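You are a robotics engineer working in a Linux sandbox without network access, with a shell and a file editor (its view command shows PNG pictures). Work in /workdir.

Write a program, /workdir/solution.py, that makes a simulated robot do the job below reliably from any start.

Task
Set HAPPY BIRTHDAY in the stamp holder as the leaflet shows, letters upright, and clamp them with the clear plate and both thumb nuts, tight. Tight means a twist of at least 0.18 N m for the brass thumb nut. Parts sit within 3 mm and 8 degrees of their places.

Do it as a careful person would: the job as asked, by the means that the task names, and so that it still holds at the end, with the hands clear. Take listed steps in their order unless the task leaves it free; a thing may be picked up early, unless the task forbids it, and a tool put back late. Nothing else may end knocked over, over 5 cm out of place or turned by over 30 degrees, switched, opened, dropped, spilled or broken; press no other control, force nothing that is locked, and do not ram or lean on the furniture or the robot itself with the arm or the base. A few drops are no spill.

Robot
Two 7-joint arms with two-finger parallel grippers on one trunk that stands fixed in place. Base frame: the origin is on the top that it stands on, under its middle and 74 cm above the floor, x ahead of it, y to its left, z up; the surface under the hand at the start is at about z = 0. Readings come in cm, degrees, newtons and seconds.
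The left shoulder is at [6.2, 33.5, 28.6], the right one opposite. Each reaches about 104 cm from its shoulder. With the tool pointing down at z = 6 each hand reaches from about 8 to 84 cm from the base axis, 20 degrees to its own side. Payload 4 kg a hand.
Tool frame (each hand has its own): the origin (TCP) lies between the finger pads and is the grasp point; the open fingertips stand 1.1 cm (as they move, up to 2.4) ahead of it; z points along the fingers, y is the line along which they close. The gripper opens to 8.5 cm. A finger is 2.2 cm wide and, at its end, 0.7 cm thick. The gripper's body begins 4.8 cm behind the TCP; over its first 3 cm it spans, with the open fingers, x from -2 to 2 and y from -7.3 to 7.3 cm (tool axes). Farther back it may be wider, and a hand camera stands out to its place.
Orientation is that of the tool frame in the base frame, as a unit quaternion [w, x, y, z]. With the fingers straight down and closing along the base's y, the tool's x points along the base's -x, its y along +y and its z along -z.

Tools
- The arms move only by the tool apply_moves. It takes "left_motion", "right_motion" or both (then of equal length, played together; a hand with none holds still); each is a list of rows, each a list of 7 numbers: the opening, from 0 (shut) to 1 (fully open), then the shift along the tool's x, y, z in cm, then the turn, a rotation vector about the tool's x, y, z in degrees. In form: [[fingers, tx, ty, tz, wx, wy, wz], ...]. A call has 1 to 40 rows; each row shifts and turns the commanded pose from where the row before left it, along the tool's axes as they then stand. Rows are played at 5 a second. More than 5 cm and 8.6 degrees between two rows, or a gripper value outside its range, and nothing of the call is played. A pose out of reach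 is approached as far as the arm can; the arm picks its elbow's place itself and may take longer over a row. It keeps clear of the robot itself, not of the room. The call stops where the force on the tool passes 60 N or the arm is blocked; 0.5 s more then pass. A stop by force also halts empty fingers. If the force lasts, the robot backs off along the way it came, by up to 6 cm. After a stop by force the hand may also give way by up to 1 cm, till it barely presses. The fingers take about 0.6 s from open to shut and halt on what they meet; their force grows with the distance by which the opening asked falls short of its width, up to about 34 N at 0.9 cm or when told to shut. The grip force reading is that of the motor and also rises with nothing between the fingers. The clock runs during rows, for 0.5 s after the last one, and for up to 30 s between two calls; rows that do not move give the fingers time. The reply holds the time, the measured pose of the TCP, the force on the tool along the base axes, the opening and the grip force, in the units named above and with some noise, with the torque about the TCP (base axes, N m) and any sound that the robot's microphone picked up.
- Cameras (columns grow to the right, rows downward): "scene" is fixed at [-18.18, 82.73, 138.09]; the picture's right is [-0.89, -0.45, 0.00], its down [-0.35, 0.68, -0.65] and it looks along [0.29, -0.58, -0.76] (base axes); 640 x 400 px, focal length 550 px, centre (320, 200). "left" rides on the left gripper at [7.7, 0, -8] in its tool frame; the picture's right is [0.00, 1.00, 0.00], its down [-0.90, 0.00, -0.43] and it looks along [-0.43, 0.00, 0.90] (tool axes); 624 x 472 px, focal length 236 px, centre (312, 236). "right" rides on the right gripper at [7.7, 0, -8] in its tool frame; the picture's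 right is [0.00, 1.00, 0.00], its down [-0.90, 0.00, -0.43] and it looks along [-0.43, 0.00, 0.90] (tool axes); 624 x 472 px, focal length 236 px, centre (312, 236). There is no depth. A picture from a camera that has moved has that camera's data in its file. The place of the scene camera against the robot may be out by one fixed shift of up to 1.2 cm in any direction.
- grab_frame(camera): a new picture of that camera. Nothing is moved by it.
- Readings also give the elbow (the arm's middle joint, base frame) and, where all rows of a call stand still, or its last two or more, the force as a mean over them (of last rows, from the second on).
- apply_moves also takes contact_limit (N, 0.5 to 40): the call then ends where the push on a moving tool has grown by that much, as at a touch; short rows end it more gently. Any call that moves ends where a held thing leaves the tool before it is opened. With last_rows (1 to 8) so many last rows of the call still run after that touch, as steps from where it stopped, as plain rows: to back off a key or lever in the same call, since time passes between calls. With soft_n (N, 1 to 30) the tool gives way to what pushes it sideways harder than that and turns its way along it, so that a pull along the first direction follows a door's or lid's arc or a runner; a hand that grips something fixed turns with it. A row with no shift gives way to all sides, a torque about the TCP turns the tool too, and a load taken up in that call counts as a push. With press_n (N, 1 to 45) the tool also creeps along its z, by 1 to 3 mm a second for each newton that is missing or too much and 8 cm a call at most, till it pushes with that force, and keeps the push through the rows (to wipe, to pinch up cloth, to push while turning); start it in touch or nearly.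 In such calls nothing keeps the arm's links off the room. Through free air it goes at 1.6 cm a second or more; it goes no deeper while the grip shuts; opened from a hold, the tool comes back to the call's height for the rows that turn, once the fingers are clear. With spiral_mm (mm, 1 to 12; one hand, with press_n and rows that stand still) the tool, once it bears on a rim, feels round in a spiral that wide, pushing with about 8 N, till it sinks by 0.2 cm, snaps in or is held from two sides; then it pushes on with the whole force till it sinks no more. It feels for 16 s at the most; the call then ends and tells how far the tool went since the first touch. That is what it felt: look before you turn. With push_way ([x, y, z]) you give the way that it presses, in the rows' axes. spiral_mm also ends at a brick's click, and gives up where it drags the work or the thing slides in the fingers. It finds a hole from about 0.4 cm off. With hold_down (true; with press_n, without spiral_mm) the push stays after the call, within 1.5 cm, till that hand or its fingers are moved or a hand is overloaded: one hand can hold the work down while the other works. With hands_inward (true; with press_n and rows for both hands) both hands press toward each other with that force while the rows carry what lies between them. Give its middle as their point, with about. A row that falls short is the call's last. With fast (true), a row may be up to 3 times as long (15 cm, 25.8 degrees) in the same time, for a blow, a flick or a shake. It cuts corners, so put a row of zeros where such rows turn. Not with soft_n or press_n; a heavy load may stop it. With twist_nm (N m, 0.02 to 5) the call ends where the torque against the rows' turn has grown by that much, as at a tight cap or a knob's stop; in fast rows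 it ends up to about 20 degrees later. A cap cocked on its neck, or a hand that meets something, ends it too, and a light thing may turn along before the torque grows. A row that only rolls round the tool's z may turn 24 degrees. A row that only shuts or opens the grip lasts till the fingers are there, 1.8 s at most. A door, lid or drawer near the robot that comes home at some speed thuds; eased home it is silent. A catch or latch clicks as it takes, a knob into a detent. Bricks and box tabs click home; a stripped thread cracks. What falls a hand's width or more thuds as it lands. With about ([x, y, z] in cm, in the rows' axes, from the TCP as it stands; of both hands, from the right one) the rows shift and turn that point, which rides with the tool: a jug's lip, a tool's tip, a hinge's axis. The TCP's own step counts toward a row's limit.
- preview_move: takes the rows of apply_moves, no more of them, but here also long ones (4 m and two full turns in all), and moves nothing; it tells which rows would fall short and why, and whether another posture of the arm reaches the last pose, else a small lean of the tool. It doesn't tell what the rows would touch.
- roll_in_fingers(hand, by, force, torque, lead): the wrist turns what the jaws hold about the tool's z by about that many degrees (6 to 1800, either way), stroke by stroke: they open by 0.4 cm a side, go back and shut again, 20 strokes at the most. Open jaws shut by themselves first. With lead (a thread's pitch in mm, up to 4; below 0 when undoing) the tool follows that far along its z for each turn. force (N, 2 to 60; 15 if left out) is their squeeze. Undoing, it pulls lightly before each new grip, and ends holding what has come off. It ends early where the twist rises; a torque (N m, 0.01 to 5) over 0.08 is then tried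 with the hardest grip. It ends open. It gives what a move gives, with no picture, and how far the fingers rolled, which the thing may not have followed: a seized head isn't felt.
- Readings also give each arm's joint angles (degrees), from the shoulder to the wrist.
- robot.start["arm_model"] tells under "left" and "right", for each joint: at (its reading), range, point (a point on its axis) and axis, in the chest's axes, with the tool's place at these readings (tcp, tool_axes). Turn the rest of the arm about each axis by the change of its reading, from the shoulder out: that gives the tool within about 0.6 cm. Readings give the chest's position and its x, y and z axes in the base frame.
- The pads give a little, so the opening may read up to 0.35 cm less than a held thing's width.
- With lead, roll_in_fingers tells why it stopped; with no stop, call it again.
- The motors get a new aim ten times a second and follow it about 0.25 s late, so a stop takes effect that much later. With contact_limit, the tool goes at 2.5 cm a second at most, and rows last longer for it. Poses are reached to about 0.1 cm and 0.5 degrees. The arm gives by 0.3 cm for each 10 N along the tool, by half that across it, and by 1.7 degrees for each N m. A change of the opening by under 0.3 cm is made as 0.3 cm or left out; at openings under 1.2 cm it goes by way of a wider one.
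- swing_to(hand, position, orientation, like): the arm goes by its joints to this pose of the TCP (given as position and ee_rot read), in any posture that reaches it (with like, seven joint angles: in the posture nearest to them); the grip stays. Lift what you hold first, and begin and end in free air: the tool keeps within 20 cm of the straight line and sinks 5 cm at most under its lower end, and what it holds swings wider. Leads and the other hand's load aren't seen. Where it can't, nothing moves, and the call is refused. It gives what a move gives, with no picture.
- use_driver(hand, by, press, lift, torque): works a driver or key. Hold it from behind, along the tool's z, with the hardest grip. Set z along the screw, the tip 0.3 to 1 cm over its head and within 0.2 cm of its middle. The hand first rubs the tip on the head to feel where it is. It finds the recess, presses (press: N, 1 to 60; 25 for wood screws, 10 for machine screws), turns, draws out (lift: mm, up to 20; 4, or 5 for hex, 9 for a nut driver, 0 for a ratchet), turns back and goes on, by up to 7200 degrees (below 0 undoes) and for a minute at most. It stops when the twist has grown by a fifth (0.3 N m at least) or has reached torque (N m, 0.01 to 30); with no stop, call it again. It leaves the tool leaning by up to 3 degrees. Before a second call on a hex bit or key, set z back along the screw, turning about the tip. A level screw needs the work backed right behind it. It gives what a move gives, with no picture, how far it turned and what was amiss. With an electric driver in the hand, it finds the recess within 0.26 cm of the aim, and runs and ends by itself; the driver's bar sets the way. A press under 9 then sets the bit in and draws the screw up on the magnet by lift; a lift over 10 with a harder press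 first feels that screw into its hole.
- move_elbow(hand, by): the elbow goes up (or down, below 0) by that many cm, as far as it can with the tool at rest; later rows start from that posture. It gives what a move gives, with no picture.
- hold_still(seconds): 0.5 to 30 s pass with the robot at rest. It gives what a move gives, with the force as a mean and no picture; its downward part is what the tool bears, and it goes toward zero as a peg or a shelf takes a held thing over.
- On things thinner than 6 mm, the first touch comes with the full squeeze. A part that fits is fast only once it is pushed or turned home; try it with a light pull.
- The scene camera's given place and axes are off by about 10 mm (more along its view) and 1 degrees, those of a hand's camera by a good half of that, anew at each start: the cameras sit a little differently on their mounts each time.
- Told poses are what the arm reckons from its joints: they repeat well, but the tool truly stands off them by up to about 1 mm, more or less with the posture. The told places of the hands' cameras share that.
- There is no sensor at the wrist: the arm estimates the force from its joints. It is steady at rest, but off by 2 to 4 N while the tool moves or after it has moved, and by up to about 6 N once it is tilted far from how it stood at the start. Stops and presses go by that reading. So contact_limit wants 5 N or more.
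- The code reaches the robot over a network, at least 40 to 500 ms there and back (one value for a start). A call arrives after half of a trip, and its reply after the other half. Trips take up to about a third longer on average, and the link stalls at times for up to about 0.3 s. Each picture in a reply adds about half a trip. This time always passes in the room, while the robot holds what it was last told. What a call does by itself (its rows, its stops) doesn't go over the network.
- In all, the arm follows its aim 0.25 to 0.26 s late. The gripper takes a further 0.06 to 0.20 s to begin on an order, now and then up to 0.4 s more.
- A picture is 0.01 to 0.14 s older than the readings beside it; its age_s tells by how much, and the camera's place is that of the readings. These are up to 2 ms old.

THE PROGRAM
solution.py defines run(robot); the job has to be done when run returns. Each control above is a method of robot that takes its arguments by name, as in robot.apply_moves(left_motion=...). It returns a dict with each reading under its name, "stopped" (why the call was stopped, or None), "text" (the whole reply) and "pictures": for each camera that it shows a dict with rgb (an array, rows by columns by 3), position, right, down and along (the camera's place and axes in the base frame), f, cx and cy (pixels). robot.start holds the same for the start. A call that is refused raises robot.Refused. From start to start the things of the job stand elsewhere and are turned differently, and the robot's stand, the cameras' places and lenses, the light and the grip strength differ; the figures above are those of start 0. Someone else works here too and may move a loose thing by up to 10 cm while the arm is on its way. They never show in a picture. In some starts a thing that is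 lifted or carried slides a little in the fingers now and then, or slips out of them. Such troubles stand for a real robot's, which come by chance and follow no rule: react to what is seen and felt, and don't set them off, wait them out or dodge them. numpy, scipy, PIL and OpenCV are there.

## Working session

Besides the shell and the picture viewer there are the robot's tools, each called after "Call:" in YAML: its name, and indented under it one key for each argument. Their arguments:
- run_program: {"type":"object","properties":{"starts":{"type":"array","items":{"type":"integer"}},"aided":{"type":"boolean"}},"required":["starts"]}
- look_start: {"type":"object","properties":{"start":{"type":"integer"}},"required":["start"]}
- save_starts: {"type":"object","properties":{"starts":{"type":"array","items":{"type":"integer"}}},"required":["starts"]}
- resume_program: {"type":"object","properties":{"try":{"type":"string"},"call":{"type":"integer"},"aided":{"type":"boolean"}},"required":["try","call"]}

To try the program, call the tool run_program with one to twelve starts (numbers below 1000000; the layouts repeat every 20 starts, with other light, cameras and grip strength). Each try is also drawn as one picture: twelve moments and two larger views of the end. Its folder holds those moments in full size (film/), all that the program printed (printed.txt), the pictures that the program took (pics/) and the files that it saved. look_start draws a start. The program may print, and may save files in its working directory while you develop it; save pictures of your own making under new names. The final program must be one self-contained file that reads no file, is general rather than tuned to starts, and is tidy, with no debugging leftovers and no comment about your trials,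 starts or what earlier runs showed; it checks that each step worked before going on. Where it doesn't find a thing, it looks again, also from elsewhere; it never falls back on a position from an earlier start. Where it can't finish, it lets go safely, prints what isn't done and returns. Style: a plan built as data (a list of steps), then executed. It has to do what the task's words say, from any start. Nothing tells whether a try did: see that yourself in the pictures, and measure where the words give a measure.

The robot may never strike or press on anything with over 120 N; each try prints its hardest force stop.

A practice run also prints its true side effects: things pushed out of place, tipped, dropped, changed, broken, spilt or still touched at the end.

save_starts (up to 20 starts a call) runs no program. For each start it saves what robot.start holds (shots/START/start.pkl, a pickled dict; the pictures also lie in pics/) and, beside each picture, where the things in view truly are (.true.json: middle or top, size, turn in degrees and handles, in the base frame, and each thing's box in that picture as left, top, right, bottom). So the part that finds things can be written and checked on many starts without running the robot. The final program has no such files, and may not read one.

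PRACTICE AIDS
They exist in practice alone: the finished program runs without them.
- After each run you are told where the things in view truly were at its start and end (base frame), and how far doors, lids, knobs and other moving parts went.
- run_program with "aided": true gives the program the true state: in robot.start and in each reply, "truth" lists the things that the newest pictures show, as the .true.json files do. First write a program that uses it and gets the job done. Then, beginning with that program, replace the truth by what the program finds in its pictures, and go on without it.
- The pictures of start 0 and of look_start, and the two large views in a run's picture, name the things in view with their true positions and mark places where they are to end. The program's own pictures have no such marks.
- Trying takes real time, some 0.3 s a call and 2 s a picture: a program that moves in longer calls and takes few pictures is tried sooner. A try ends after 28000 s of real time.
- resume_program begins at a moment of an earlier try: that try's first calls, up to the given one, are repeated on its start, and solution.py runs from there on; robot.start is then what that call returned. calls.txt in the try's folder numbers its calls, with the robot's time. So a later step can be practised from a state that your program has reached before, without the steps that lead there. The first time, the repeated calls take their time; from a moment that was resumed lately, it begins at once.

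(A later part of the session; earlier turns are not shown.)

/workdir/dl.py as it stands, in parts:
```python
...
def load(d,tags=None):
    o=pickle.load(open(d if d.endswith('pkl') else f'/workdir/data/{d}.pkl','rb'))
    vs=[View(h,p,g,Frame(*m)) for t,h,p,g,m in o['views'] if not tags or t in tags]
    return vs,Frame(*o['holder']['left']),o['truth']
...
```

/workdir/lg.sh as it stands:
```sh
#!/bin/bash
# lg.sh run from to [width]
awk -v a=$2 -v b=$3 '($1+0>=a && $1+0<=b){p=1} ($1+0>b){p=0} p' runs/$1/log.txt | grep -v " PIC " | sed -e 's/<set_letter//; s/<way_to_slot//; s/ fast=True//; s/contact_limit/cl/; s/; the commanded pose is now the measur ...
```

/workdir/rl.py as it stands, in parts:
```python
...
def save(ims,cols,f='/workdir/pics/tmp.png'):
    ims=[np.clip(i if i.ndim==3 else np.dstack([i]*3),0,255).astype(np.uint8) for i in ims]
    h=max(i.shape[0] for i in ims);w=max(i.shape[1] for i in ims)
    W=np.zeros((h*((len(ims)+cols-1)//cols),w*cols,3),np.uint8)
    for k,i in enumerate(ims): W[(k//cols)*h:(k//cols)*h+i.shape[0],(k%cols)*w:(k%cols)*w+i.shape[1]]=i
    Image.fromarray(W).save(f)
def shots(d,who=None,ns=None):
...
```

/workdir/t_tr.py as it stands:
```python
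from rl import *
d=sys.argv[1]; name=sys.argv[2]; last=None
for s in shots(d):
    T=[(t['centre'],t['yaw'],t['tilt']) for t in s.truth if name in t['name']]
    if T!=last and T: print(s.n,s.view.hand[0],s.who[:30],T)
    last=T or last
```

```bash
cd /workdir && ./lg.sh 019_start3009 262 318 240 | head -90; python3 t_tr.py 019_start3009 nut | tail -14; python3 t_tr.py 019_start3009 plate | tail -14
```

```text
262 t400.6 roll_in_fingers screw<run_nut_down by=200.0 lead=1.25 torque=0.08 -> [21.93, 7.79, 9.6] y-31.1 l-0.1 r-0.1 g4.13 F [-0.4, -2.7, -2.2] M0.07 fingers rolled: 200.0 | strokes: 2 J 84 34 22 106 -17 44 -84
263 t404.4 mv run_nut_down right=16 -> [21.93, 7.79, 9.56] y169.8 l-0.0 r-0.2 g4.13 F [-0.3, -2.8, -1.0] M0.15  J 46 38 -34 105 28 46 76
264 t414.2 roll_in_fingers screw<run_nut_down by=200.0 lead=1.25 torque=0.08 -> [21.82, 7.88, 9.55] y-30.7 l-0.1 r-0.1 g4.16 F [0.6, -3.7, -2.1] M0.06 fingers rolled: 200.0 | strokes: 2 J 79 33 15 106 -12 43 -89
265 t418.0 mv run_nut_down right=16 -> [21.84, 7.93, 9.58] y169.2 l-0.1 r-0.3 g4.16 F [0.0, -2.1, 0.1] M0.00  J 42 40 -41 104 34 48 70
266 t428.7 roll_in_fingers screw<run_nut_down by=200.0 lead=1.25 torque=0.08 -> [21.9, 7.82, 9.49] y-30.9 l0.1 r0.1 g4.00 F [-1.5, -2.4, -2.2] M0.21 fingers rolled: 200.0 | strokes: 2 J 76 33 12 106 -10 42 -90
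267 t432.6 mv run_nut_down right=16 -> [21.87, 7.79, 9.45] y169.1 l-0.2 r-0.4 g4.00 F [-0.4, -2.7, -1.0] M0.19  J 40 41 -43 105 36 49 68
268 t444.9 roll_in_fingers screw<run_nut_down by=200.0 lead=1.25 torque=0.08 -> [21.85, 7.88, 9.36] y-30.7 l0.0 r0.1 g4.19 F [0.0, -3.2, -0.1] M-0.07 fingers rolled: 200.0 | strokes: 2 J 77 33 12 106 -9 42 -91
269 t448.9 mv run_nut_down right=16 -> [21.85, 7.89, 9.4] y169.2 l0.1 r0.1 g4.19 F [-0.6, -1.9, -2.0] M0.10  J 41 41 -43 104 36 50 68
270 t458.6 roll_in_fingers screw<run_nut_down by=200.0 lead=1.25 torque=0.08 -> [21.91, 7.84, 9.31] y-30.9 l0.0 r0.0 g3.90 F [-2.2, -1.9, -1.3] M0.18 fingers rolled: 200.0 | strokes: 2 J 76 33 11 106 -9 42 -91
271 t462.5 mv run_nut_down right=16 -> [21.92, 7.79, 9.34] y169.2 l-0.2 r-0.2 g3.90 F [1.4, -2.9, -0.8] M0.11  J 40 41 -44 104 37 49 68
272 t475.1 roll_in_fingers screw<run_nut_down by=200.0 lead=1.25 torque=0.08 -> [21.85, 7.87, 9.25] y-30.7 l0.0 r0.0 g4.19 F [-0.7, -1.2, -2.3] M0.14 fingers rolled: 200.0 | strokes: 2 J 76 33 11 106 -9 42 -91
273 t478.9 mv run_nut_down right=16 -> [21.87, 7.84, 9.29] y169.3 l0.3 r-0.3 g4.19 F [0.1, -2.9, 0.6] M0.13  J 41 41 -43 105 37 49 67
274 t489.6 roll_in_fingers screw<run_nut_down by=200.0 lead=1.25 torque=0.08 -> [21.85, 7.88, 9.17] y-31.2 l-0.1 r0.0 g3.90 F [0.1, -2.1, -2.4] M0.12 fingers rolled: 200.0 | strokes: 2 J 76 33 11 106 -9 42 -91
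275 t493.5 mv run_nut_down right=16 -> [21.86, 7.9, 9.22] y169.4 l0.2 r-0.5 g3.90 F [-1.8, -3.7, -0.5] M0.13  J 41 41 -44 105 37 49 67
276 t511.6 roll_in_fingers screw<run_nut_down by=200.0 lead=1.25 torque=0.08 -> [21.89, 7.92, 9.16] y62.2 l-0.2 r0.0 g4.19 F [1.6, -4.4, -1.3] M0.16 fingers rolled: 148.0 | strokes: 3 | stopped: the twist at the wrist rose to the torque ask
277 t512.8 mv leave_nut<run_nut_down right=3 -> [21.84, 7.94, 12.99] y62.2 l-0.2 r0.0 g4.19 F [-0.3, -2.1, -1.6] M0.17  J 58 31 -16 103 11 48 -17
== run the right nut down onto the plate try 0 after call 278 cpu 20
280 t516.0 mv travel<take<start_nut<run_nut_down right=11 -> [33.88, -22.22, 8.4] y0.1 l10.1 r-0.2 g3.90 F [-1.3, -1.4, -1.1] M0.15  J 19 27 1 123 -5 40 -13
282 t518.7 mv take<start_nut<run_nut_down right=6 cl=9 -> [33.83, -22.13, 4.34] y0.2 l10.0 r-0.2 g3.87 F [0.4, -1.4, -0.6] M0.20  J 18 33 0 124 -6 32 -12
283 t519.9 mv grip<take<start_nut<run_nut_down right=1 -> [33.82, -22.14, 4.33] y0.2 l10.0 r-0.2 g2.82 F [0.6, -1.5, -0.6] M0.17  J 18 33 0 124 -6 32 -12
284 t521.3 mv take<start_nut<run_nut_down right=2 cl=20 -> [33.84, -22.16, 6.33] y0.2 l10.0 r-0.2 g2.82 F [-0.8, -1.3, -1.6] M0.09  J 19 30 1 124 -6 36 -13
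285 t524.0 mv travel<bring<start_nut<run_nut_down right=10 -> [22.1, -11.74, 12.16] y-0.3 l10.0 r0.3 g2.82 F [-1.2, -0.8, -0.8] M0.25  J 39 18 -6 129 -8 41 -39
287 t527.1 mv lower<seat<start_nut<run_nut_down right=9 cl=7 -> [22.16, -11.75, 9.65] y-0.3 l9.9 r0.3 g2.82 F [0.6, -2.5, -0.5] M0.14 STOP 9: touch J 39 22 -6 130 -8 35 -38
288 t528.1 mv grip<release<start_nut<run_nut_down right=1 -> [22.09, -11.8, 9.65] y-0.3 l9.9 r0.3 g4.00 F [0.7, -3.1, -0.8] M0.08  J 39 21 -6 130 -8 35 -38
289 t529.7 mv release<start_nut<run_nut_down right=5 -> [22.11, -11.79, 13.75] y-0.3 l9.9 r0.3 g4.00 F [1.6, -4.0, -1.8] M-0.01  J 39 15 -6 127 -8 44 -39
290 t533.1 mv park<travel<reach_nut<run_nut_down right=14 -> [38.9, -39.97, 16.26] y69.9 l0.3 r-0.1 g4.00 F [-0.1, -2.6, -1.8] M0.10  J -14 15 -2 119 1 46 81
291 t537.8 mv travel<reach_nut<run_nut_down left=20 -> [21.78, -11.8, 12.91] y29.2 l0.0 r0.0 g4.29 F [0.8, 0.4, 0.1] M0.20  J 70 33 0 96 0 51 -100
293 t540.1 mv reach_nut<run_nut_down left=6 cl=9 -> [21.98, -11.8, 9.67] y29.2 l0.0 r0.0 g4.29 F [2.0, 0.8, 0.9] M0.06  J 70 36 0 98 0 46 -99
294 t540.9 mv run_nut_down left=1 -> [21.99, -11.82, 9.72] y29.2 l0.0 r-0.1 g4.29 F [2.0, 0.7, 0.8] M0.06  J 70 36 0 98 0 46 -99
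295 t550.7 roll_in_fingers screw<run_nut_down by=200.0 lead=1.25 torque=0.08 -> [22.0, -11.78, 9.66] y-170.9 l-0.0 r0.1 g4.00 F [2.5, -0.6, 0.9] M-0.08 fingers rolled: 200.0 | strokes: 2 J 42 46 -46 97 39 55 68
296 t554.5 mv run_nut_down left=16 -> [21.97, -11.74, 9.65] y29.7 l0.1 r0.0 g4.00 F [1.6, -0.2, 0.4] M0.05  J 75 36 8 98 -6 46 -94
297 t564.3 roll_in_fingers screw<run_nut_down by=200.0 lead=1.25 torque=0.08 -> [21.94, -11.77, 9.56] y-170.9 l0.1 r-0.1 g4.19 F [0.8, 0.0, -0.9] M0.06 fingers rolled: 200.0 | strokes: 2 J 44 45 -44 97 37 54 69
298 t568.1 mv run_nut_down left=16 -> [21.94, -11.78, 9.6] y29.4 l0.1 r0.0 g4.19 F [0.6, 0.0, 0.1] M0.11  J 77 36 10 98 -8 46 -92
299 t577.9 roll_in_fingers screw<run_nut_down by=200.0 lead=1.25 torque=0.08 -> [22.0, -11.76, 9.53] y-170.5 l0.1 r0.1 g3.90 F [0.1, -0.8, 0.5] M0.13 fingers rolled: 200.0 | strokes: 2 J 44 45 -43 97 37 54 69
300 t581.7 mv run_nut_down left=16 -> [22.05, -11.72, 9.53] y29.3 l-0.1 r0.2 g3.90 F [2.3, 1.3, -0.2] M0.15  J 77 37 10 98 -8 46 -92
301 t591.5 roll_in_fingers screw<run_nut_down by=200.0 lead=1.25 torque=0.08 -> [21.92, -11.79, 9.47] y-171.1 l-0.2 r-0.0 g4.19 F [0.7, 0.1, -1.0] M0.10 fingers rolled: 200.0 | strokes: 2 J 44 45 -43 97 37 54 70
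302 t595.4 mv run_nut_down left=16 -> [21.87, -11.82, 9.45] y29.4 l-0.1 r0.2 g4.19 F [0.2, 0.8, -0.5] M0.01  J 77 37 11 98 -9 46 -92
303 t606.1 roll_in_fingers screw<run_nut_down by=200.0 lead=1.25 torque=0.08 -> [22.04, -11.73, 9.39] y-170.8 l0.1 r0.0 g3.90 F [0.1, 0.5, 0.5] M0.12 fingers rolled: 200.0 | strokes: 2 J 44 45 -43 97 37 54 69
304 t609.9 mv run_nut_down left=16 -> [22.16, -11.8, 9.41] y29.5 l0.0 r0.0 g3.90 F [1.0, -0.3, 0.5] M0.07  J 77 37 11 98 -9 46 -92
305 t619.8 roll_in_fingers screw<run_nut_down by=200.0 lead=1.25 torque=0.08 -> [21.78, -11.8, 9.31] y-170.8 l0.0 r-0.1 g4.19 F [0.8, -0.6, 0.2] M0.19 fingers rolled: 200.0 | strokes: 2 J 44 45 -43 97 37 54 69
306 t623.8 mv run_nut_down left=16 -> [21.75, -11.75, 9.3] y29.5 l0.0 r0.0 g4.19 F [-0.1, -0.2, 0.0] M-0.03  J 78 37 11 98 -9 46 -92
307 t633.5 roll_in_fingers screw<run_nut_down by=200.0 lead=1.25 torque=0.08 -> [22.09, -11.77, 9.29] y-170.7 l0.1 r-0.1 g3.90 F [-0.7, -0.1, 0.8] M0.16 fingers rolled: 200.0 | strokes: 2 J 44 45 -43 97 37 54 69
308 t637.4 mv run_nut_down left=16 -> [22.13, -11.78, 9.3] y29.5 l0.3 r-0.2 g3.90 F [1.9, -0.1, 0.8] M-0.10  J 77 37 11 98 -9 46 -91
309 t651.6 roll_in_fingers screw<run_nut_down by=200.0 lead=1.25 torque=0.08 -> [21.93, -11.7, 9.24] y-59.1 l0.1 r-0.2 g4.19 F [-0.4, 0.8, 0.0] M0.03 fingers rolled: 71.0 | strokes: 3 | stopped: the twist at the wrist rose to the torque ask
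310 t652.8 mv leave_nut<run_nut_down left=3 -> [21.97, -11.7, 13.01] y-59.0 l0.1 r-0.2 g4.19 F [1.5, 0.2, 0.2] M-0.33  J 61 34 -14 95 10 52 -20
-- trouble
== run the right nut down onto the plate try 1 after call 311 cpu 21
312 t656.3 mv travel<reach_nut<run_nut_down left=13 -> [21.91, -11.79, 12.97] y29.1 l0.0 r-0.1 g4.19 F [-0.4, 1.1, 1.8] M0.01  J 76 33 8 96 -6 51 -94
314 t658.8 mv reach_nut<run_nut_down left=6 cl=9 -> [21.89, -11.77, 9.18] y29.1 l0.0 r-0.1 g4.19 F [0.1, -0.3, 1.6] M-0.11  J 76 37 8 98 -7 45 -94
315 t659.6 mv run_nut_down left=1 -> [21.9, -11.79, 9.23] y29.1 l0.0 r-0.1 g4.19 F [0.1, -0.4, 1.6] M-0.12  J 76 37 8 98 -7 45 -94
316 t671.2 roll_in_fingers screw<run_nut_down by=200.0 lead=1.25 torque=0.08 -> [21.9, -11.79, 9.22] y28.4 l0.1 r-0.2 g4.19 F [0.6, -0.5, 1.8] M0.17 fingers rolled: 0.0 | strokes: 2 | stopped: the twist at the wrist rose to the torque asked
317 t672.4 mv leave_nut<run_nut_down left=3 -> [21.89, -11.77, 13.01] y28.4 l0.1 r-0.2 g4.19 F [1.8, 0.7, -0.4] M0.08  J 76 33 8 96 -6 51 -94
-- trouble
== run the right nut down onto the plate try 2 after call 318 cpu 22
4 l look<find_holder [([36.5, 17.0, 2.4], -90.0, 0), ([33.6, -22.1, 2.4], -135.0, 0)]
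253 l look<bring<start_nut<run_nut_d [([22.0, 7.8, 10.2], -90.0, 0), ([33.6, -22.1, 2.4], -135.0, 0)]
259 r look<see_nut<reach_nut<run_nut [([21.9, 7.8, 7.7], -90.0, 0), ([33.6, -22.1, 2.4], -135.0, 0)]
278 r look<see_nut<leave_nut<run_nut [([21.9, 7.8, 7.2], 138.0, 0), ([33.6, -22.1, 2.4], -135.0, 0)]
286 r look<bring<start_nut<run_nut_d [([21.9, 7.8, 7.2], 138.0, 0), ([21.9, -11.8, 10.2], -135.0, 1)]
292 l look<see_nut<reach_nut<run_nut [([21.9, 7.8, 7.2], 138.0, 0), ([22.0, -11.8, 7.7], -135.0, 0)]
311 l look<see_nut<leave_nut<run_nut [([21.9, 7.8, 7.2], 138.0, 0), ([22.0, -11.8, 7.2], 167.0, 0)]
318 l look<see_nut<leave_nut<run_nut [([21.9, 7.8, 7.2], 138.0, 0), ([22.0, -11.8, 7.2], 166.0, 0)]
325 l look<see_nut<leave_nut<run_nut [([21.9, 7.8, 7.2], 138.0, 0), ([22.0, -11.8, 7.2], 164.0, 0)]
332 l look<see_nut<leave_nut<run_nut [([21.9, 7.8, 7.2], 138.0, 0), ([22.0, -11.8, 7.2], 163.0, 0)]
339 l look<see_nut<leave_nut<run_nut [([21.9, 7.8, 7.2], 138.0, 0), ([22.0, -11.8, 7.2], 161.0, 0)]
346 l look<see_nut<leave_nut<run_nut [([21.9, 7.8, 7.2], 138.0, 0), ([22.0, -11.8, 7.2], 159.0, 0)]
353 l look<see_nut<leave_nut<run_nut [([21.9, 7.8, 7.2], 138.0, 0), ([22.0, -11.8, 7.2], 157.0, 0)]
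360 l look<see_nut<leave_nut<run_nut [([21.9, 7.8, 7.2], 138.0, 0), ([22.0, -11.8, 7.2], 151.0, 0)]
4 l look<find_holder [([33.5, -2.0, 4.0], -90.0, 0)]
239 l look<bring<lay_plate [([33.5, -1.9, 6.9], -90.0, 0)]
241 l look<bring<lay_plate [([21.9, -2.0, 10.5], -90.0, 0)]
245 l look<lay_plate [([22.0, -2.1, 7.5], -90.0, 0)]
259 r look<see_nut<reach_nut<run_nut [([21.9, -2.1, 7.5], -90.0, 0)]
278 r look<see_nut<leave_nut<run_nut [([21.8, -2.1, 7.5], -90.0, 0)]
```

```bash
cd /workdir && cat > /tmp/a.py <<'E'
import sys; sys.path.insert(0,'/workdir')
from rl import *
for s in shots('019_start3009',ns=range(225,247)):
    print(s.n,s.view.hand,s.who,[(t['name'][-8:],t['centre'],t['yaw'],t['tilt']) for t in s.truth if 'nut' not in t['name'] and abs(t['centre'][0]-22)<4 and abs(t['centre'][1]+2)<12])
E
python3 /tmp/a.py; ./lg.sh 019_start3009 230 258 220
```

```text
226 right look<letter_faults<set_letter [('er h peg', [20.0, -3.0, 3.6], -90.0, 0), ('er a peg', [20.1, -6.9, 3.6], -90.0, 0), ('er p peg', [23.9, -2.0, 3.6], -90.0, 0), ('er p peg', [23.9, -4.0, 3.6], -89.0, 0), ('er y peg', [23.9, -5.9, 3.6], -90.0, 0), ('er b peg', [20.0, 5.0, 3.6], -90.0, 0), ('er i peg', [20.0, 3.1, 3.6], 91.0, 0), ('er r peg', [20.1, 1.0, 3.6], -90.0, 0), ('er t peg', [20.1, -1.0, 3.6], -90.0, 0), ('er h peg', [23.8, 2.0, 3.6], -90.0, 0), ('er d peg', [20.1, -5.0, 3.6], -90.0, 0), ('er a peg', [23.8, 0.0, 3.6], -90.0, 0), ('er y peg', [20.1, -9.0, 3.6], -90.0, 0)]
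228 right look<letter_faults<check_letters [('er h peg', [20.0, -3.0, 3.6], -90.0, 0), ('er a peg', [20.1, -6.9, 3.6], -90.0, 0), ('er p peg', [23.9, -2.0, 3.6], -90.0, 0), ('er p peg', [23.9, -4.0, 3.6], -89.0, 0), ('er y peg', [23.9, -5.9, 3.6], -90.0, 0), ('er b peg', [20.0, 5.0, 3.6], -90.0, 0), ('er i peg', [20.0, 3.1, 3.6], 91.0, 0), ('er r peg', [20.1, 1.0, 3.6], -90.0, 0), ('er t peg', [20.1, -1.0, 3.6], -90.0, 0), ('er h peg', [23.8, 2.0, 3.6], -90.0, 0), ('er d peg', [20.1, -5.0, 3.6], -90.0, 0), ('er a peg', [23.8, 0.0, 3.6], -90.0, 0), ('er y peg', [20.1, -9.0, 3.6], -90.0, 0)]
231 left look<letter_faults<check_letters [('er h peg', [20.0, -3.0, 3.6], -90.0, 0), ('er a peg', [20.1, -6.9, 3.6], -90.0, 0), ('er p peg', [23.9, -2.0, 3.6], -90.0, 0), ('er p peg', [23.9, -4.0, 3.6], -89.0, 0), ('er y peg', [23.9, -5.9, 3.6], -90.0, 0), ('er b peg', [20.0, 5.0, 3.6], -90.0, 0), ('er i peg', [20.0, 3.1, 3.6], 91.0, 0), ('er r peg', [20.1, 1.0, 3.6], -90.0, 0), ('er t peg', [20.1, -1.0, 3.6], -90.0, 0), ('er h peg', [23.8, 2.0, 3.6], -90.0, 0), ('er d peg', [20.1, -5.0, 3.6], -90.0, 0), ('er a peg', [23.8, 0.0, 3.6], -90.0, 0), ('er y peg', [20.1, -9.0, 3.6], -90.0, 0)]
234 left look<look<take<lay_plate [('er h peg', [20.0, -3.0, 3.6], -90.0, 0), ('er a peg', [20.1, -6.9, 3.6], -90.0, 0), ('er p peg', [23.9, -2.0, 3.6], -90.0, 0), ('er p peg', [23.9, -4.0, 3.6], -89.0, 0), ('er y peg', [23.9, -5.9, 3.6], -90.0, 0), ('er b peg', [20.0, 5.0, 3.6], -90.0, 0), ('er i peg', [20.0, 3.1, 3.6], 91.0, 0), ('er r peg', [20.1, 1.0, 3.6], -90.0, 0), ('er t peg', [20.1, -1.0, 3.6], -90.0, 0), ('er h peg', [23.8, 2.0, 3.6], -90.0, 0), ('er d peg', [20.1, -5.0, 3.6], -90.0, 0), ('er a peg', [23.8, 0.0, 3.6], -90.0, 0), ('er y peg', [20.1, -9.0, 3.6], -90.0, 0)]
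239 left look<bring<lay_plate [('er h peg', [20.0, -3.0, 3.6], -90.0, 0), ('er a peg', [20.1, -6.9, 3.6], -90.0, 0), ('er p peg', [23.9, -2.0, 3.6], -90.0, 0), ('er p peg', [23.9, -4.0, 3.6], -89.0, 0), ('er y peg', [23.9, -5.9, 3.6], -90.0, 0), ('er b peg', [20.0, 5.0, 3.6], -90.0, 0), ('er i peg', [20.0, 3.1, 3.6], 91.0, 0), ('er r peg', [20.1, 1.0, 3.6], -90.0, 0), ('er t peg', [20.1, -1.0, 3.6], -90.0, 0), ('er h peg', [23.8, 2.0, 3.6], -90.0, 0), ('er d peg', [20.1, -5.0, 3.6], -90.0, 0), ('er a peg', [23.8, 0.0, 3.6], -90.0, 0), ('er y peg', [20.1, -9.0, 3.6], -90.0, 0)]
241 left look<bring<lay_plate [('er h peg', [20.0, -3.0, 3.6], -90.0, 0), ('er a peg', [20.1, -6.9, 3.6], -90.0, 0), ('er p peg', [23.9, -2.0, 3.6], -90.0, 0), ('er p peg', [23.9, -4.0, 3.6], -89.0, 0), ('er y peg', [23.9, -5.9, 3.6], -90.0, 0), ('er b peg', [20.0, 5.0, 3.6], -90.0, 0), ('er i peg', [20.0, 3.1, 3.6], 91.0, 0), ('er r peg', [20.1, 1.0, 3.6], -90.0, 0), ('er t peg', [20.1, -1.0, 3.6], -90.0, 0), ('er h peg', [23.8, 2.0, 3.6], -90.0, 0), ('er d peg', [20.1, -5.0, 3.6], -90.0, 0), ('er a peg', [23.8, 0.0, 3.6], -90.0, 0), ('er y peg', [20.1, -9.0, 3.6], -90.0, 0), ('mp plate', [21.9, -2.0, 10.5], -90.0, 0)]
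245 left look<lay_plate [('er h peg', [20.0, -3.0, 3.6], -90.0, 0), ('er a peg', [20.1, -6.9, 3.6], -90.0, 0), ('er p peg', [23.9, -2.1, 3.6], -90.0, 0), ('er p peg', [23.9, -4.0, 3.6], -89.0, 0), ('er y peg', [23.9, -5.9, 3.6], -90.0, 0), ('er b peg', [20.0, 5.0, 3.6], -90.0, 0), ('er i peg', [20.0, 3.1, 3.6], 91.0, 0), ('er r peg', [20.1, 1.0, 3.6], -90.0, 0), ('er t peg', [20.1, -1.0, 3.6], -90.0, 0), ('er h peg', [23.8, 2.0, 3.6], -90.0, 0), ('er d peg', [20.1, -5.0, 3.6], -90.0, 0), ('er a peg', [23.8, -0.1, 3.6], -90.0, 0), ('er y peg', [20.1, -9.0, 3.6], -90.0, 0), ('mp plate', [22.0, -2.1, 7.5], -90.0, 0)]
230 t347.4 mv travel<check_letters left=10 -> [21.91, -0.55, 11.19] y-90.0 l0.1 r0.2 g8.51 F [1.3, 0.3, 1.7] M0.07  J 48 27 -22 116 15 40 10
== lay the plate over the studs try 0 after call 231 cpu 18
233 t350.1 mv travel<take<lay_plate left=7 -> [33.56, -1.96, 9.23] y-90.0 l-0.2 r0.0 g3.36 F [0.5, -0.3, 0.1] M0.13  J 38 36 -20 104 17 44 23
235 t352.6 mv take<lay_plate left=5 cl=9 -> [33.43, -1.97, 5.72] y-90.2 l0.0 r0.0 g3.36 F [0.6, 0.4, 1.7] M0.38  J 40 39 -18 105 19 38 22
236 t353.8 mv grip<take<lay_plate left=1 -> [33.44, -2.0, 5.72] y-90.0 l-0.2 r0.0 g1.79 F [0.7, 0.2, 1.2] M0.30  J 40 39 -18 105 19 38 22
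237 t355.2 mv take<lay_plate left=3 cl=20 -> [33.47, -2.02, 7.78] y-90.0 l-0.1 r0.1 g1.79 F [0.2, 0.7, -2.0] M-0.04  J 39 37 -19 104 18 41 22
238 t357.4 mv travel<bring<lay_plate left=8 -> [33.45, -1.94, 8.69] y-90.0 l0.1 r-0.1 g1.79 F [1.6, -0.3, -0.9] M0.17  J 38 36 -20 104 17 43 23
240 t360.2 mv travel<bring<lay_plate left=9 -> [21.88, -2.04, 12.25] y-90.0 l-0.2 r0.0 g1.79 F [1.2, 0.6, -0.2] M0.07  J 48 27 -23 113 15 42 10
242 t363.9 mv lower<seat<lay_plate left=13 cl=7 -> [21.98, -2.08, 9.22] y-90.0 l-0.2 r0.0 g1.79 F [0.5, 1.5, 0.4] M0.28 STOP 13: touch J 50 30 -21 115 17 37 8
243 t364.9 mv grip<release<lay_plate left=1 -> [21.97, -2.07, 9.21] y-90.0 l-0.2 r0.0 g3.46 F [0.5, 1.0, 0.2] M0.26  J 50 30 -21 115 17 37 8
244 t366.3 mv release<lay_plate left=4 -> [21.94, -2.04, 12.61] y-90.0 l-0.2 r0.0 g3.46 F [0.8, 0.1, 0.5] M-0.02  J 48 27 -23 113 15 43 10
== run the left nut down onto the plate try 0 after call 245 cpu 19
247 t369.1 mv travel<take<start_nut<run_nut_down left=8 -> [36.4, 16.86, 8.48] y-90.1 l10.2 r0.2 g4.03 F [-0.2, 0.6, 1.6] M0.09  J 24 30 -15 118 24 42 33
249 t371.8 mv take<start_nut<run_nut_down left=6 cl=9 -> [36.43, 16.74, 4.33] y-90.1 l10.3 r0.1 g4.03 F [2.5, 0.3, 2.0] M0.33  J 27 36 -12 120 28 35 29
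250 t373.0 mv grip<take<start_nut<run_nut_down left=1 -> [36.44, 16.72, 4.36] y-90.2 l9.9 r-0.3 g2.82 F [2.2, 0.3, 2.2] M0.21  J 26 36 -13 119 27 35 30
251 t374.4 mv take<start_nut<run_nut_down left=3 cl=20 -> [36.41, 16.73, 6.42] y-90.1 l9.9 r-0.3 g2.82 F [1.9, 1.2, -0.7] M-0.08  J 25 33 -14 119 25 38 32
252 t377.1 mv travel<bring<start_nut<run_nut_down left=10 -> [21.99, 7.49, 12.17] y-89.8 l9.8 r-0.1 g2.82 F [1.9, 0.6, 1.5] M0.21  J 44 24 -24 120 18 48 10
254 t380.1 mv lower<seat<start_nut<run_nut_down left=9 cl=7 -> [21.91, 7.56, 9.71] y-89.8 l9.8 r-0.1 g2.82 F [1.3, -0.8, 2.6] M0.26 STOP 9: touch J 46 27 -22 122 20 44 8
255 t381.1 mv grip<release<start_nut<run_nut_down left=1 -> [21.91, 7.57, 9.69] y-89.7 l9.8 r-0.2 g4.00 F [0.9, -0.5, 2.0] M0.27  J 46 27 -22 122 20 44 8
256 t382.8 mv release<start_nut<run_nut_down left=5 -> [21.99, 7.61, 13.84] y-89.8 l9.8 r-0.1 g4.00 F [2.5, 0.3, 2.3] M-0.11  J 43 22 -25 119 16 51 12
257 t385.0 mv park<travel<reach_nut<run_nut_down left=8 -> [39.06, 35.97, 16.37] y-70.0 l0.2 r0.3 g4.00 F [1.3, -0.8, 1.6] M0.14  J -13 15 -9 120 4 45 71
258 t387.6 mv travel<reach_nut<run_nut_down right=10 -> [21.91, 7.82, 12.98] y169.3 l-0.3 r0.0 g4.16 F [1.0, -1.7, 1.3] M0.07  J 57 31 -17 103 11 48 90
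```

```bash
cd /workdir && for r in 3000 3001 3003 3006 3009 3011 3017 3019; do echo $r; python3 t_tr.py 019_start$r plate | awk 'NR==1|| /lay_plate/ ' | tail -2; grep "lower<seat<lay_plate" runs/019_start$r/log.txt | cut -c1-150; done; ls runs/019_start3009 runs/019_start3009/film
```

```text
3000
324 r look<bring<lay_plate [([27.0, -6.9, 10.4], -90.0, 0)]
328 r look<lay_plate [([27.0, -6.9, 7.3], -90.0, 0)]
325 t493.2 mv lower<seat<lay_plate right=13 contact_limit=7 -> [27.0, -6.85, 9.05] y90.1 l0.3 r0.0 g1.80 F [-0.2, 0.1, 1.9] M-0.06 stopped in row 13 (
3001
365 r look<bring<lay_plate [([22.0, -7.1, 10.5], -90.0, 0)]
369 r look<lay_plate [([22.1, -7.0, 7.3], -90.0, 0)]
366 t540.3 mv lower<seat<lay_plate right=13 contact_limit=7 -> [22.12, -6.99, 9.13] y90.4 l-0.2 r-0.0 g1.81 F [-0.7, 0.9, -0.9] M0.09 stopped in row 1
3003
255 l look<bring<lay_plate [([22.0, 8.0, 10.0], -90.0, 0)]
259 l look<lay_plate [([22.1, 8.0, 7.3], -90.0, 0)]
256 t414.6 mv lower<seat<lay_plate left=13 contact_limit=7 -> [22.06, 8.01, 9.65] y-90.2 l0.1 r0.1 g1.79 F [-1.5, -0.2, -1.0] M-0.01 stopped in row 13
3006
301 l look<bring<lay_plate [([26.9, 3.0, 10.4], -90.0, 0)]
305 l look<lay_plate [([27.0, 3.0, 7.3], -90.0, 0)]
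302 t453.8 mv lower<seat<lay_plate left=13 contact_limit=7 -> [26.97, 3.02, 9.05] y-89.9 l0.2 r0.1 g1.79 F [0.1, -0.3, 1.2] M0.08 stopped in row 13 (l
3009
241 l look<bring<lay_plate [([21.9, -2.0, 10.5], -90.0, 0)]
245 l look<lay_plate [([22.0, -2.1, 7.5], -90.0, 0)]
242 t363.9 mv lower<seat<lay_plate left=13 contact_limit=7 -> [21.98, -2.08, 9.22] y-90.0 l-0.2 r0.0 g1.79 F [0.5, 1.5, 0.4] M0.28 stopped in row 13 (
3011
277 l look<bring<lay_plate [([22.0, -2.0, 10.5], -90.0, 0)]
281 l look<lay_plate [([21.9, -2.0, 7.3], -90.0, 0)]
278 t520.0 mv lower<seat<lay_plate left=13 contact_limit=7 -> [21.9, -1.91, 9.14] y-89.7 l0.2 r0.1 g1.80 F [-0.3, -1.1, 1.0] M0.01 stopped in row 13 (
3017
260 r look<bring<lay_plate [([32.0, -7.0, 10.6], -90.0, 0)]
264 r look<lay_plate [([32.1, -6.9, 7.3], -90.0, 1)]
261 t400.7 mv lower<seat<lay_plate right=13 contact_limit=7 -> [32.17, -6.89, 9.14] y90.7 l0.3 r0.0 g1.79 F [0.3, -3.1, 0.0] M-0.08 stopped in row 13 
3019
245 l look<bring<lay_plate [([32.0, -12.0, 10.1], -90.0, 1)]
249 l look<lay_plate [([32.1, -12.0, 7.3], -90.0, 0)]
246 t351.4 mv lower<seat<lay_plate left=13 contact_limit=7 -> [32.07, -12.03, 9.63] y-90.0 l-0.5 r0.0 g1.80 F [1.1, -0.6, -1.7] M-0.24 stopped in row 
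runs/019_start3009:
calls.txt
film
film.png
log.txt
meta.pkl
pics
printed.txt
solution.py

runs/019_start3009/film:
00_0s.png
01_24s.png
02_62s.png
03_89s.png
04_132s.png
05_164s.png
06_238s.png
07_299s.png
08_414s.png
09_540s.png
10_726s.png
11_780s.png
```

```bash
cd /workdir && cat > /tmp/a.py <<'E'
import sys; sys.path.insert(0,'/workdir')
from rl import *
ims=[]
for s in shots('019_start3009',ns=[231,241,245,253,278,286]):
    ims.append(s.view.rgb)
    if s.n==245: print([(t['name'],t['centre'],t.get('size'),t['yaw'],t['tilt']) for t in s.truth if 'peg' not in t['name']])
save(ims,2)
E
python3 /tmp/a.py
```

```text
[('clamp plate', [22.0, -2.1, 7.5], [22.4, 5.8, 3.3], -90.0, 0), ('brass thumb nut', [36.5, 17.0, 2.4], [2.8, 2.8, 1.7], -90.0, 0), ('brass thumb nut', [33.6, -22.1, 2.4], [2.8, 2.8, 1.7], -135.0, 0)]
```

View /workdir/pics/tmp.png

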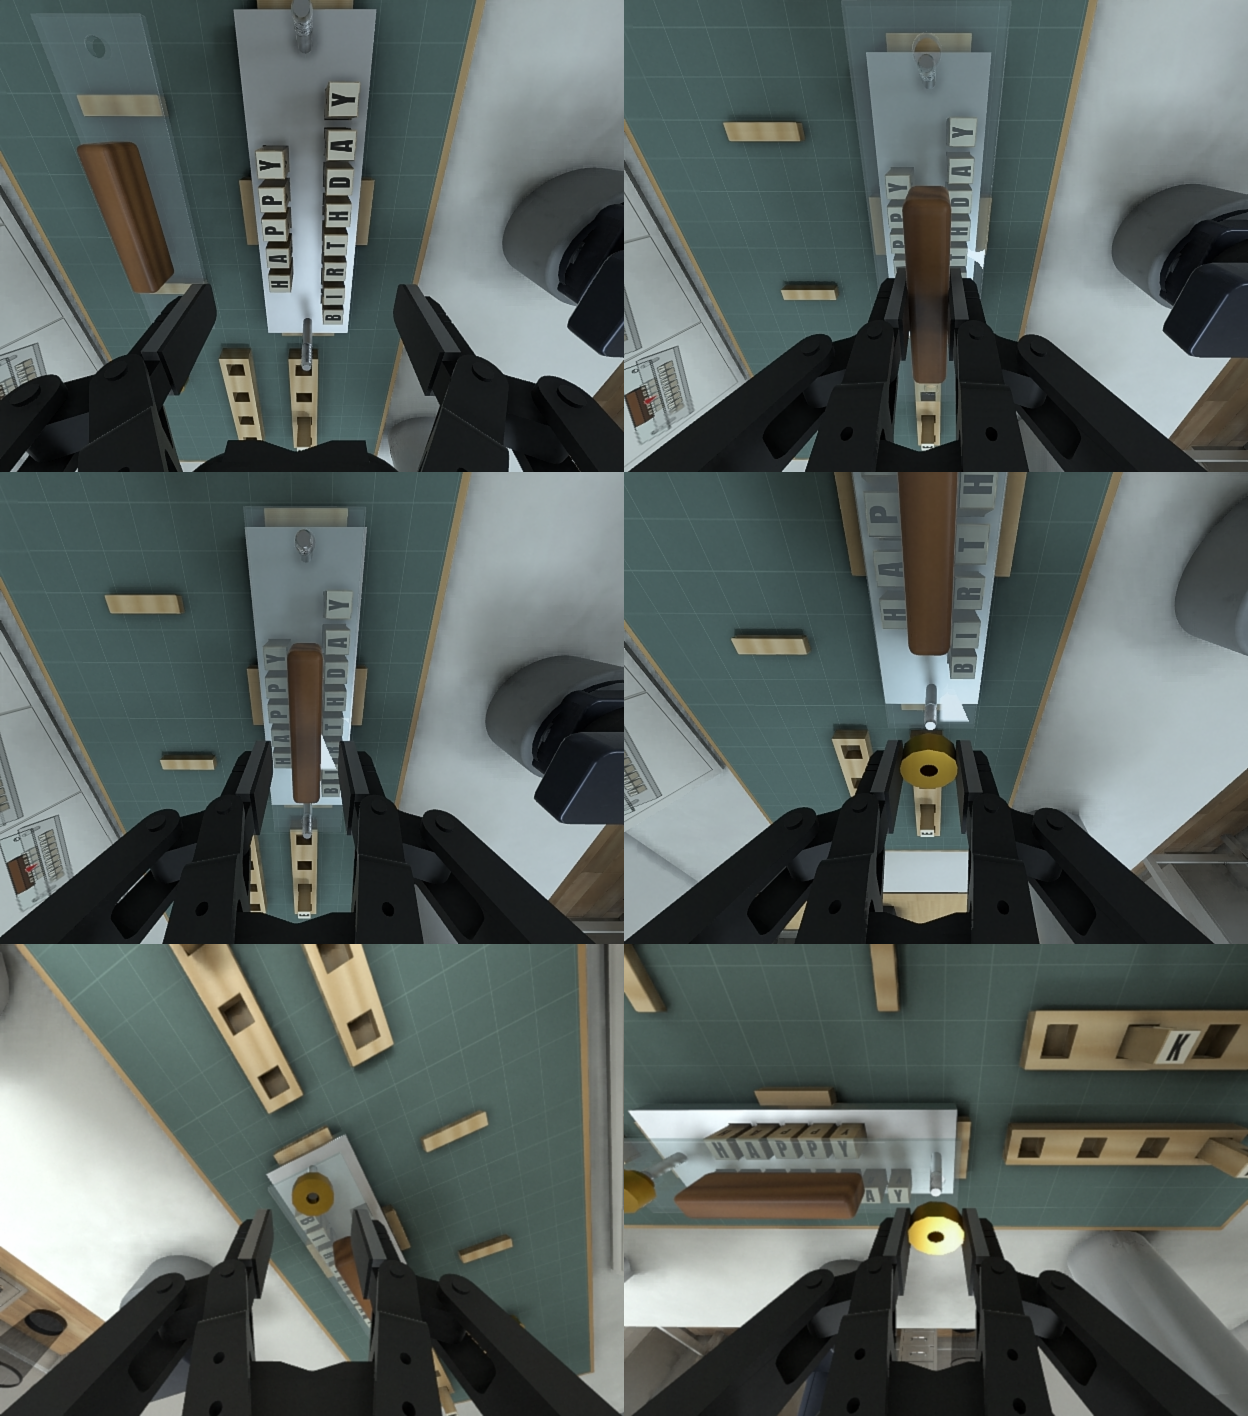

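```bash
cd /workdir && cat > /tmp/a.py <<'E'
import sys; sys.path.insert(0,'/workdir')
from rl import *
for r in ('019_start3009','019_start3011'):
    S=list(shots(r,who='check_letters'))[-1]
    print(r,S.n,[(t['name'][7:8],t['centre'][2],t.get('size')) for t in S.truth])
    print(S.truth[0])
E
python3 /tmp/a.py; ls shots | head -30; python3 -c "
import json
for s in (9,11):
    try:
        for t in json.load(open(f'/workdir/shots/{s}/pics/000_scene.true.json')):
            print(s,t) if 'peg' not in str(t) else None
    except Exception as e: print(e)
" | cut -c1-260
```

```text
019_start3009 231 [('h', 3.6, [1.5, 1.5, 4.0]), ('a', 3.6, [1.5, 1.5, 4.0]), ('p', 3.6, [1.5, 1.5, 4.0]), ('p', 3.6, [1.5, 1.5, 4.0]), ('y', 3.6, [1.5, 1.5, 4.0]), ('b', 3.6, [1.5, 1.5, 4.0]), ('i', 3.6, [1.5, 1.5, 4.0]), ('r', 3.6, [1.5, 1.5, 4.0]), ('t', 3.6, [1.5, 1.5, 4.0]), ('h', 3.6, [1.5, 1.5, 4.0]), ('d', 3.6, [1.5, 1.5, 4.0]), ('a', 3.6, [1.5, 1.5, 4.0]), ('y', 3.6, [1.5, 1.5, 4.0]), ('l', 4.0, [22.4, 5.8, 3.3]), ('h', 2.4, [2.8, 2.8, 1.7]), ('h', 2.4, [2.8, 2.8, 1.7])]
{'name': 'letter h peg', 'centre': [20.0, -3.0, 3.6], 'size': [1.5, 1.5, 4.0], 'yaw': -90.0, 'tilt': 0, 'foot_top_z': [1.7, 5.6]}
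019_start3011 267 [('h', 3.6, [1.5, 1.5, 4.0]), ('a', 3.6, [1.5, 1.5, 4.0]), ('p', 3.6, [1.5, 1.5, 4.0]), ('p', 3.6, [1.5, 1.5, 4.0]), ('y', 3.6, [1.5, 1.5, 4.0]), ('b', 3.6, [1.5, 1.5, 4.0]), ('i', 3.6, [1.5, 1.5, 4.0]), ('r', 3.6, [1.5, 1.5, 4.0]), ('t', 3.6, [1.5, 1.5, 4.0]), ('h', 3.6, [1.5, 1.5, 4.0]), ('d', 3.6, [1.5, 1.5, 4.0]), ('a', 3.6, [1.5, 1.5, 4.0]), ('y', 3.6, [1.5, 1.5, 4.0]), ('l', 4.0, [22.4, 5.8, 3.3]), ('h', 2.4, [2.8, 2.8, 1.7]), ('h', 2.4, [2.8, 2.8, 1.7])]
{'name': 'letter h peg', 'centre': [23.9, 2.0, 3.6], 'size': [1.5, 1.5, 4.0], 'yaw': -90.0, 'tilt': 0, 'foot_top_z': [1.7, 5.6]}
0
1
10
100
1000
1001
101
11
12
13
14
15
16
17
18
19
2
20
21
25
26
3
31
4
40
41
45
46
5
51
9 time_s
9 things
11 time_s
11 things
```

```bash
cd /workdir && ls runs | grep -E "start(9|2009|29)$"; for r in $(ls runs | grep -E "start(9|2009|29)$"); do python3 t_tr.py $r plate 2>/dev/null| tail -3; done
```

```text
010_start9
011_start9
013_start9
4 l look<find_holder [([33.5, -2.0, 4.0], -90.0, 0)]
385 r look<measure_nut<turn_nut [([30.2, 2.5, 6.0], -35.0, 19)]
393 l look<measure_nut<turn_nut [([30.8, 3.5, 5.2], -29.0, 19)]
401 r look<measure_nut<turn_nut [([30.8, 3.4, 5.2], -29.0, 19)]
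```

```bash
cd /workdir && cat > /tmp/a.py <<'E'
import sys; sys.path.insert(0,'/workdir')
from rl import *
for r,lo in (('019_start3009',231),('019_start3011',267)):
  for S in shots(r,ns=range(lo,lo+90)):
    print(r[-4:],S.n,S.who[:20],' '.join('%s%s'%(t['name'].split()[1][:2],t.get('foot_top_z')) for t in S.truth if 'plate' in t['name'] or 'nut' in t['name'] or t.get('foot_top_z')!=[1.7,5.6]))
E
python3 /tmp/a.py
```

```text
3009 231 look<letter_faults<c pl[2.3, 5.6] th[1.5, 3.2] th[1.5, 3.2]
3009 234 look<look<take<lay_p pl[2.3, 5.6] th[1.5, 3.2] th[1.5, 3.2]
3009 239 look<bring<lay_plate pl[5.2, 8.6] th[1.5, 3.2] th[1.5, 3.2]
3009 241 look<bring<lay_plate pl[8.8, 12.2] th[1.5, 3.2] th[1.5, 3.2]
3009 245 look<lay_plate pl[5.8, 9.1] th[1.5, 3.2] th[1.5, 3.2]
3009 248 look<look<take<start pl[5.8, 9.1] th[1.5, 3.2] th[1.5, 3.2]
3009 253 look<bring<start_nut pl[5.8, 9.1] th[9.3, 11.0] th[1.5, 3.2]
3009 259 look<see_nut<reach_n pl[5.8, 9.1] th[6.8, 8.5] th[1.5, 3.2]
3009 278 look<see_nut<leave_n pl[5.8, 9.1] th[6.3, 8.0] th[1.5, 3.2]
3009 281 look<look<take<start pl[5.8, 9.1] th[6.3, 8.0] th[1.5, 3.2]
3009 286 look<bring<start_nut pl[5.8, 9.1] th[6.3, 8.0] th[9.3, 11.1]
3009 292 look<see_nut<reach_n pl[5.8, 9.1] th[6.3, 8.0] th[6.8, 8.5]
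3009 311 look<see_nut<leave_n pl[5.8, 9.1] th[6.3, 8.0] th[6.3, 8.0]
3009 313 look<see_nut<reach_n pl[5.8, 9.1] th[6.3, 8.0] th[6.3, 8.0]
3009 318 look<see_nut<leave_n pl[5.8, 9.1] th[6.3, 8.0] th[6.3, 8.0]
3009 320 look<see_nut<reach_n pl[5.8, 9.1] th[6.3, 8.0] th[6.3, 8.0]
3011 267 look<letter_faults<c pl[2.3, 5.6] th[1.5, 3.2] th[1.5, 3.2]
3011 270 look<look<take<lay_p pl[2.3, 5.6] th[1.5, 3.2] th[1.5, 3.2]
3011 275 look<bring<lay_plate pl[5.2, 8.6] th[1.5, 3.2] th[1.5, 3.2]
3011 277 look<bring<lay_plate pl[8.9, 12.2] th[1.5, 3.2] th[1.5, 3.2]
3011 281 look<lay_plate pl[5.6, 8.9] th[1.5, 3.2] th[1.5, 3.2]
3011 284 look<look<take<start pl[5.6, 8.9] th[1.5, 3.2] th[1.5, 3.2]
3011 289 look<bring<start_nut pl[5.6, 8.9] th[9.3, 11.0] th[1.5, 3.2]
3011 295 look<see_nut<reach_n pl[5.6, 8.9] th[6.8, 8.5] th[1.5, 3.2]
3011 320 look<see_nut<leave_n pl[5.6, 8.9] th[6.1, 7.8] th[1.5, 3.2]
3011 323 look<look<take<start pl[5.6, 8.9] th[6.1, 7.8] th[1.5, 3.2]
3011 328 look<bring<start_nut pl[5.6, 8.9] th[6.1, 7.8] th[9.2, 10.9]
3011 334 look<see_nut<reach_n pl[5.6, 8.9] th[6.1, 7.8] th[6.8, 8.5]
```

```bash
cd /workdir && sed -n 240,244p runs/019_start3009/calls.txt | cut -c1-200; cat > solution.py <<'E'
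def run(robot):
    def show(tag):
        r = robot.grab_frame(camera='left')
        print(tag, [(t['centre'], t['yaw'], t['foot_top_z']) for t in r['truth'] if 'plate' in t['name'] or 'er b' in t['name']])
    def say(r):
        print(r['t'], r['left_position'], r['left_ft_force'], r['left_moment'], r['stopped'], r['text'][-420:].replace('\n', ' | '))
    show('start')
    say(robot.apply_moves(left_motion=[[0, 0, 0, 0, 0, 0, 0]] * 3, press_n=8, spiral_mm=2))
    show('spiral')
    say(robot.apply_moves(left_motion=[[0, 0, 0, 0, 0, 0, 0]] * 3, press_n=8, spiral_mm=2))
    show('spiral again')
    say(robot.apply_moves(left_motion=[[0.4, 0, 0, 0, 0, 0, 0]]))
    show('open')
E
```

```text
240 360.2 s apply_moves
241 360.3 s grab_frame
242 363.9 s apply_moves
243 364.9 s apply_moves
244 366.3 s apply_moves
```

Call:
resume_program:
  try: "019_start3009"
  call: 242
  aided: true

```text
start 3009: the program ran to its end; ended at 400 s after 7 calls; force stops 0; side effects: none; picture: runs/020_start3009/film.png
truly, at the start (base frame, cm): letter h peg middle [41.4, 17.9, 3.5], turned 29.0 degrees; letter a peg middle [43.3, -10.5, 3.5], turned 148.0 degrees; letter p peg middle [40.5, 3.5, 3.5], turned 151.0 degrees; letter p peg middle [36.0, -39.0, 3.5], turned -117.0 degrees; letter y peg middle [32.5, 20.5, 3.5], turned -74.0 degrees; letter b peg middle [39.8, -3.2, 3.5], turned 99.0 degrees; letter i peg middle [36.3, 35.5, 3.5], turned -161.0 degrees; letter r peg middle [27.1, -17.0, 3.5], turned 2.0 degrees; letter t peg middle [40.6, 13.4, 3.5], turned -51.0 degrees; letter h peg middle [26.2, -29.4, 3.5], turned -90.0 degrees; letter d peg middle [38.4, 28.3, 3.5], turned -40.0 degrees; letter a peg middle [28.3, -6.8, 3.5], turned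 -22.0 degrees; letter y peg middle [41.5, -18.7, 3.5], turned 75.0 degrees; clamp plate middle [33.5, -2.0, 4.0], turned -90.0 degrees; brass thumb nut middle [36.5, 17.0, 2.4], turned -90.0 degrees; brass thumb nut middle [33.6, -22.1, 2.4], turned -135.0 degrees
truly, at the end (base frame, cm): letter h peg middle [20.1, -3.0, 3.6], turned -90.0 degrees; letter a peg middle [20.1, -7.0, 3.6], turned -90.0 degrees; letter p peg middle [24.0, -2.1, 3.6], turned -90.0 degrees; letter p peg middle [24.0, -4.1, 3.6], turned -90.0 degrees; letter y peg middle [24.0, -6.1, 3.6], turned -90.0 degrees; letter b peg middle [20.1, 5.0, 3.6], turned -90.0 degrees; letter i peg middle [20.1, 3.0, 3.6], turned 90.0 degrees; letter r peg middle [20.1, 1.0, 3.6], turned -90.0 degrees; letter t peg middle [20.1, -1.0, 3.6], turned -90.0 degrees; letter h peg middle [24.0, 2.0, 3.6], turned -90.0 degrees; letter d peg middle [20.1, -5.1, 3.6], turned -90.0 degrees; letter a peg middle [23.9, -0.1, 3.6], turned -90.0 degrees; letter y peg middle [20.1, -9.1, 3.6], turned -90.0 degrees; clamp plate middle [22.1, -2.1, 7.3], turned -90.0 degrees; brass thumb nut middle [36.5, 17.0, 2.4], turned -90.0 degrees; brass thumb nut middle [33.6, -22.1, 2.4], turned -135.0 degrees
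start [([20.0, 5.0, 3.6], -90.0, [1.7, 5.6]), ([22.0, -2.1, 7.5], -90.0, [5.8, 9.1])]
381.2 [22.09, -2.05, 8.99] [0.1, -0.3, 6.9] [-0.33, 0.19, -0.32] None 18, -1.1] | right_moment: [0.25, 0.08, 0.05] | right_finger_gap: 8.51 | right_gripper_force: 0.1 | right_joint angles: [3.0, 15.8, 18.7, 119.3, -6.9, 46.0, 89.9] | right_elbow: [17.68, -33.02, 69.0] | left joints allow a turn about the tool's z of: [210.0, -250.0] | the left tool went since the first touch: [0.14, 0.05, -0.23] | chest position: [0.01, 0.0, 28.58] | chest axes: [[1.0, 0.0, 0.0001], [0.0, 1.0, 0.0], [-0.0001, 0.0, 1.0]]
spiral [([20.1, 5.0, 3.6], -90.0, [1.7, 5.6]), ([22.1, -2.1, 7.3], -90.0, [5.6, 8.9])]
398.2 [22.1, -2.07, 8.99] [1.5, 5.1, 6.7] [-0.17, 0.2, 0.13] None 07, -2.18, -1.08] | right_moment: [0.27, 0.06, 0.06] | right_finger_gap: 8.51 | right_gripper_force: 0.1 | right_joint angles: [3.0, 15.8, 18.6, 119.3, -6.8, 46.0, 89.8] | right_elbow: [17.68, -33.02, 69.0] | left joints allow a turn about the tool's z of: [210.0, -250.0] | the left tool went since the first touch: [0.01, -0.02, 0.0] | chest position: [0.01, 0.0, 28.58] | chest axes: [[1.0, 0.0, 0.0], [0.0, 1.0, 0.0], [0.0, 0.0, 1.0]]
spiral again [([20.1, 5.0, 3.6], -90.0, [1.7, 5.6]), ([22.1, -2.1, 7.3], -90.0, [5.6, 8.9])]
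399.9 [22.07, -2.07, 8.98] [1.2, 0.5, -0.2] [-0.2, 0.21, 0.08] None 02] | right_ft_force: [-0.1, -2.2, -1.0] | right_mean force: [-0.12, -2.19, -1.07] | right_moment: [0.27, 0.06, 0.06] | right_finger_gap: 8.51 | right_gripper_force: 0.0 | right_joint angles: [3.0, 15.8, 18.6, 119.3, -6.8, 46.0, 89.8] | right_elbow: [17.68, -33.02, 69.0] | left joints allow a turn about the tool's z of: [210.0, -250.0] | chest position: [0.01, 0.0, 28.58] | chest axes: [[1.0, 0.0, 0.0], [0.0, 1.0, 0.0], [0.0, 0.0, 1.0]]
open [([20.1, 5.0, 3.6], -90.0, [1.7, 5.6]), ([22.1, -2.1, 7.3], -90.0, [5.6, 8.9])]
```

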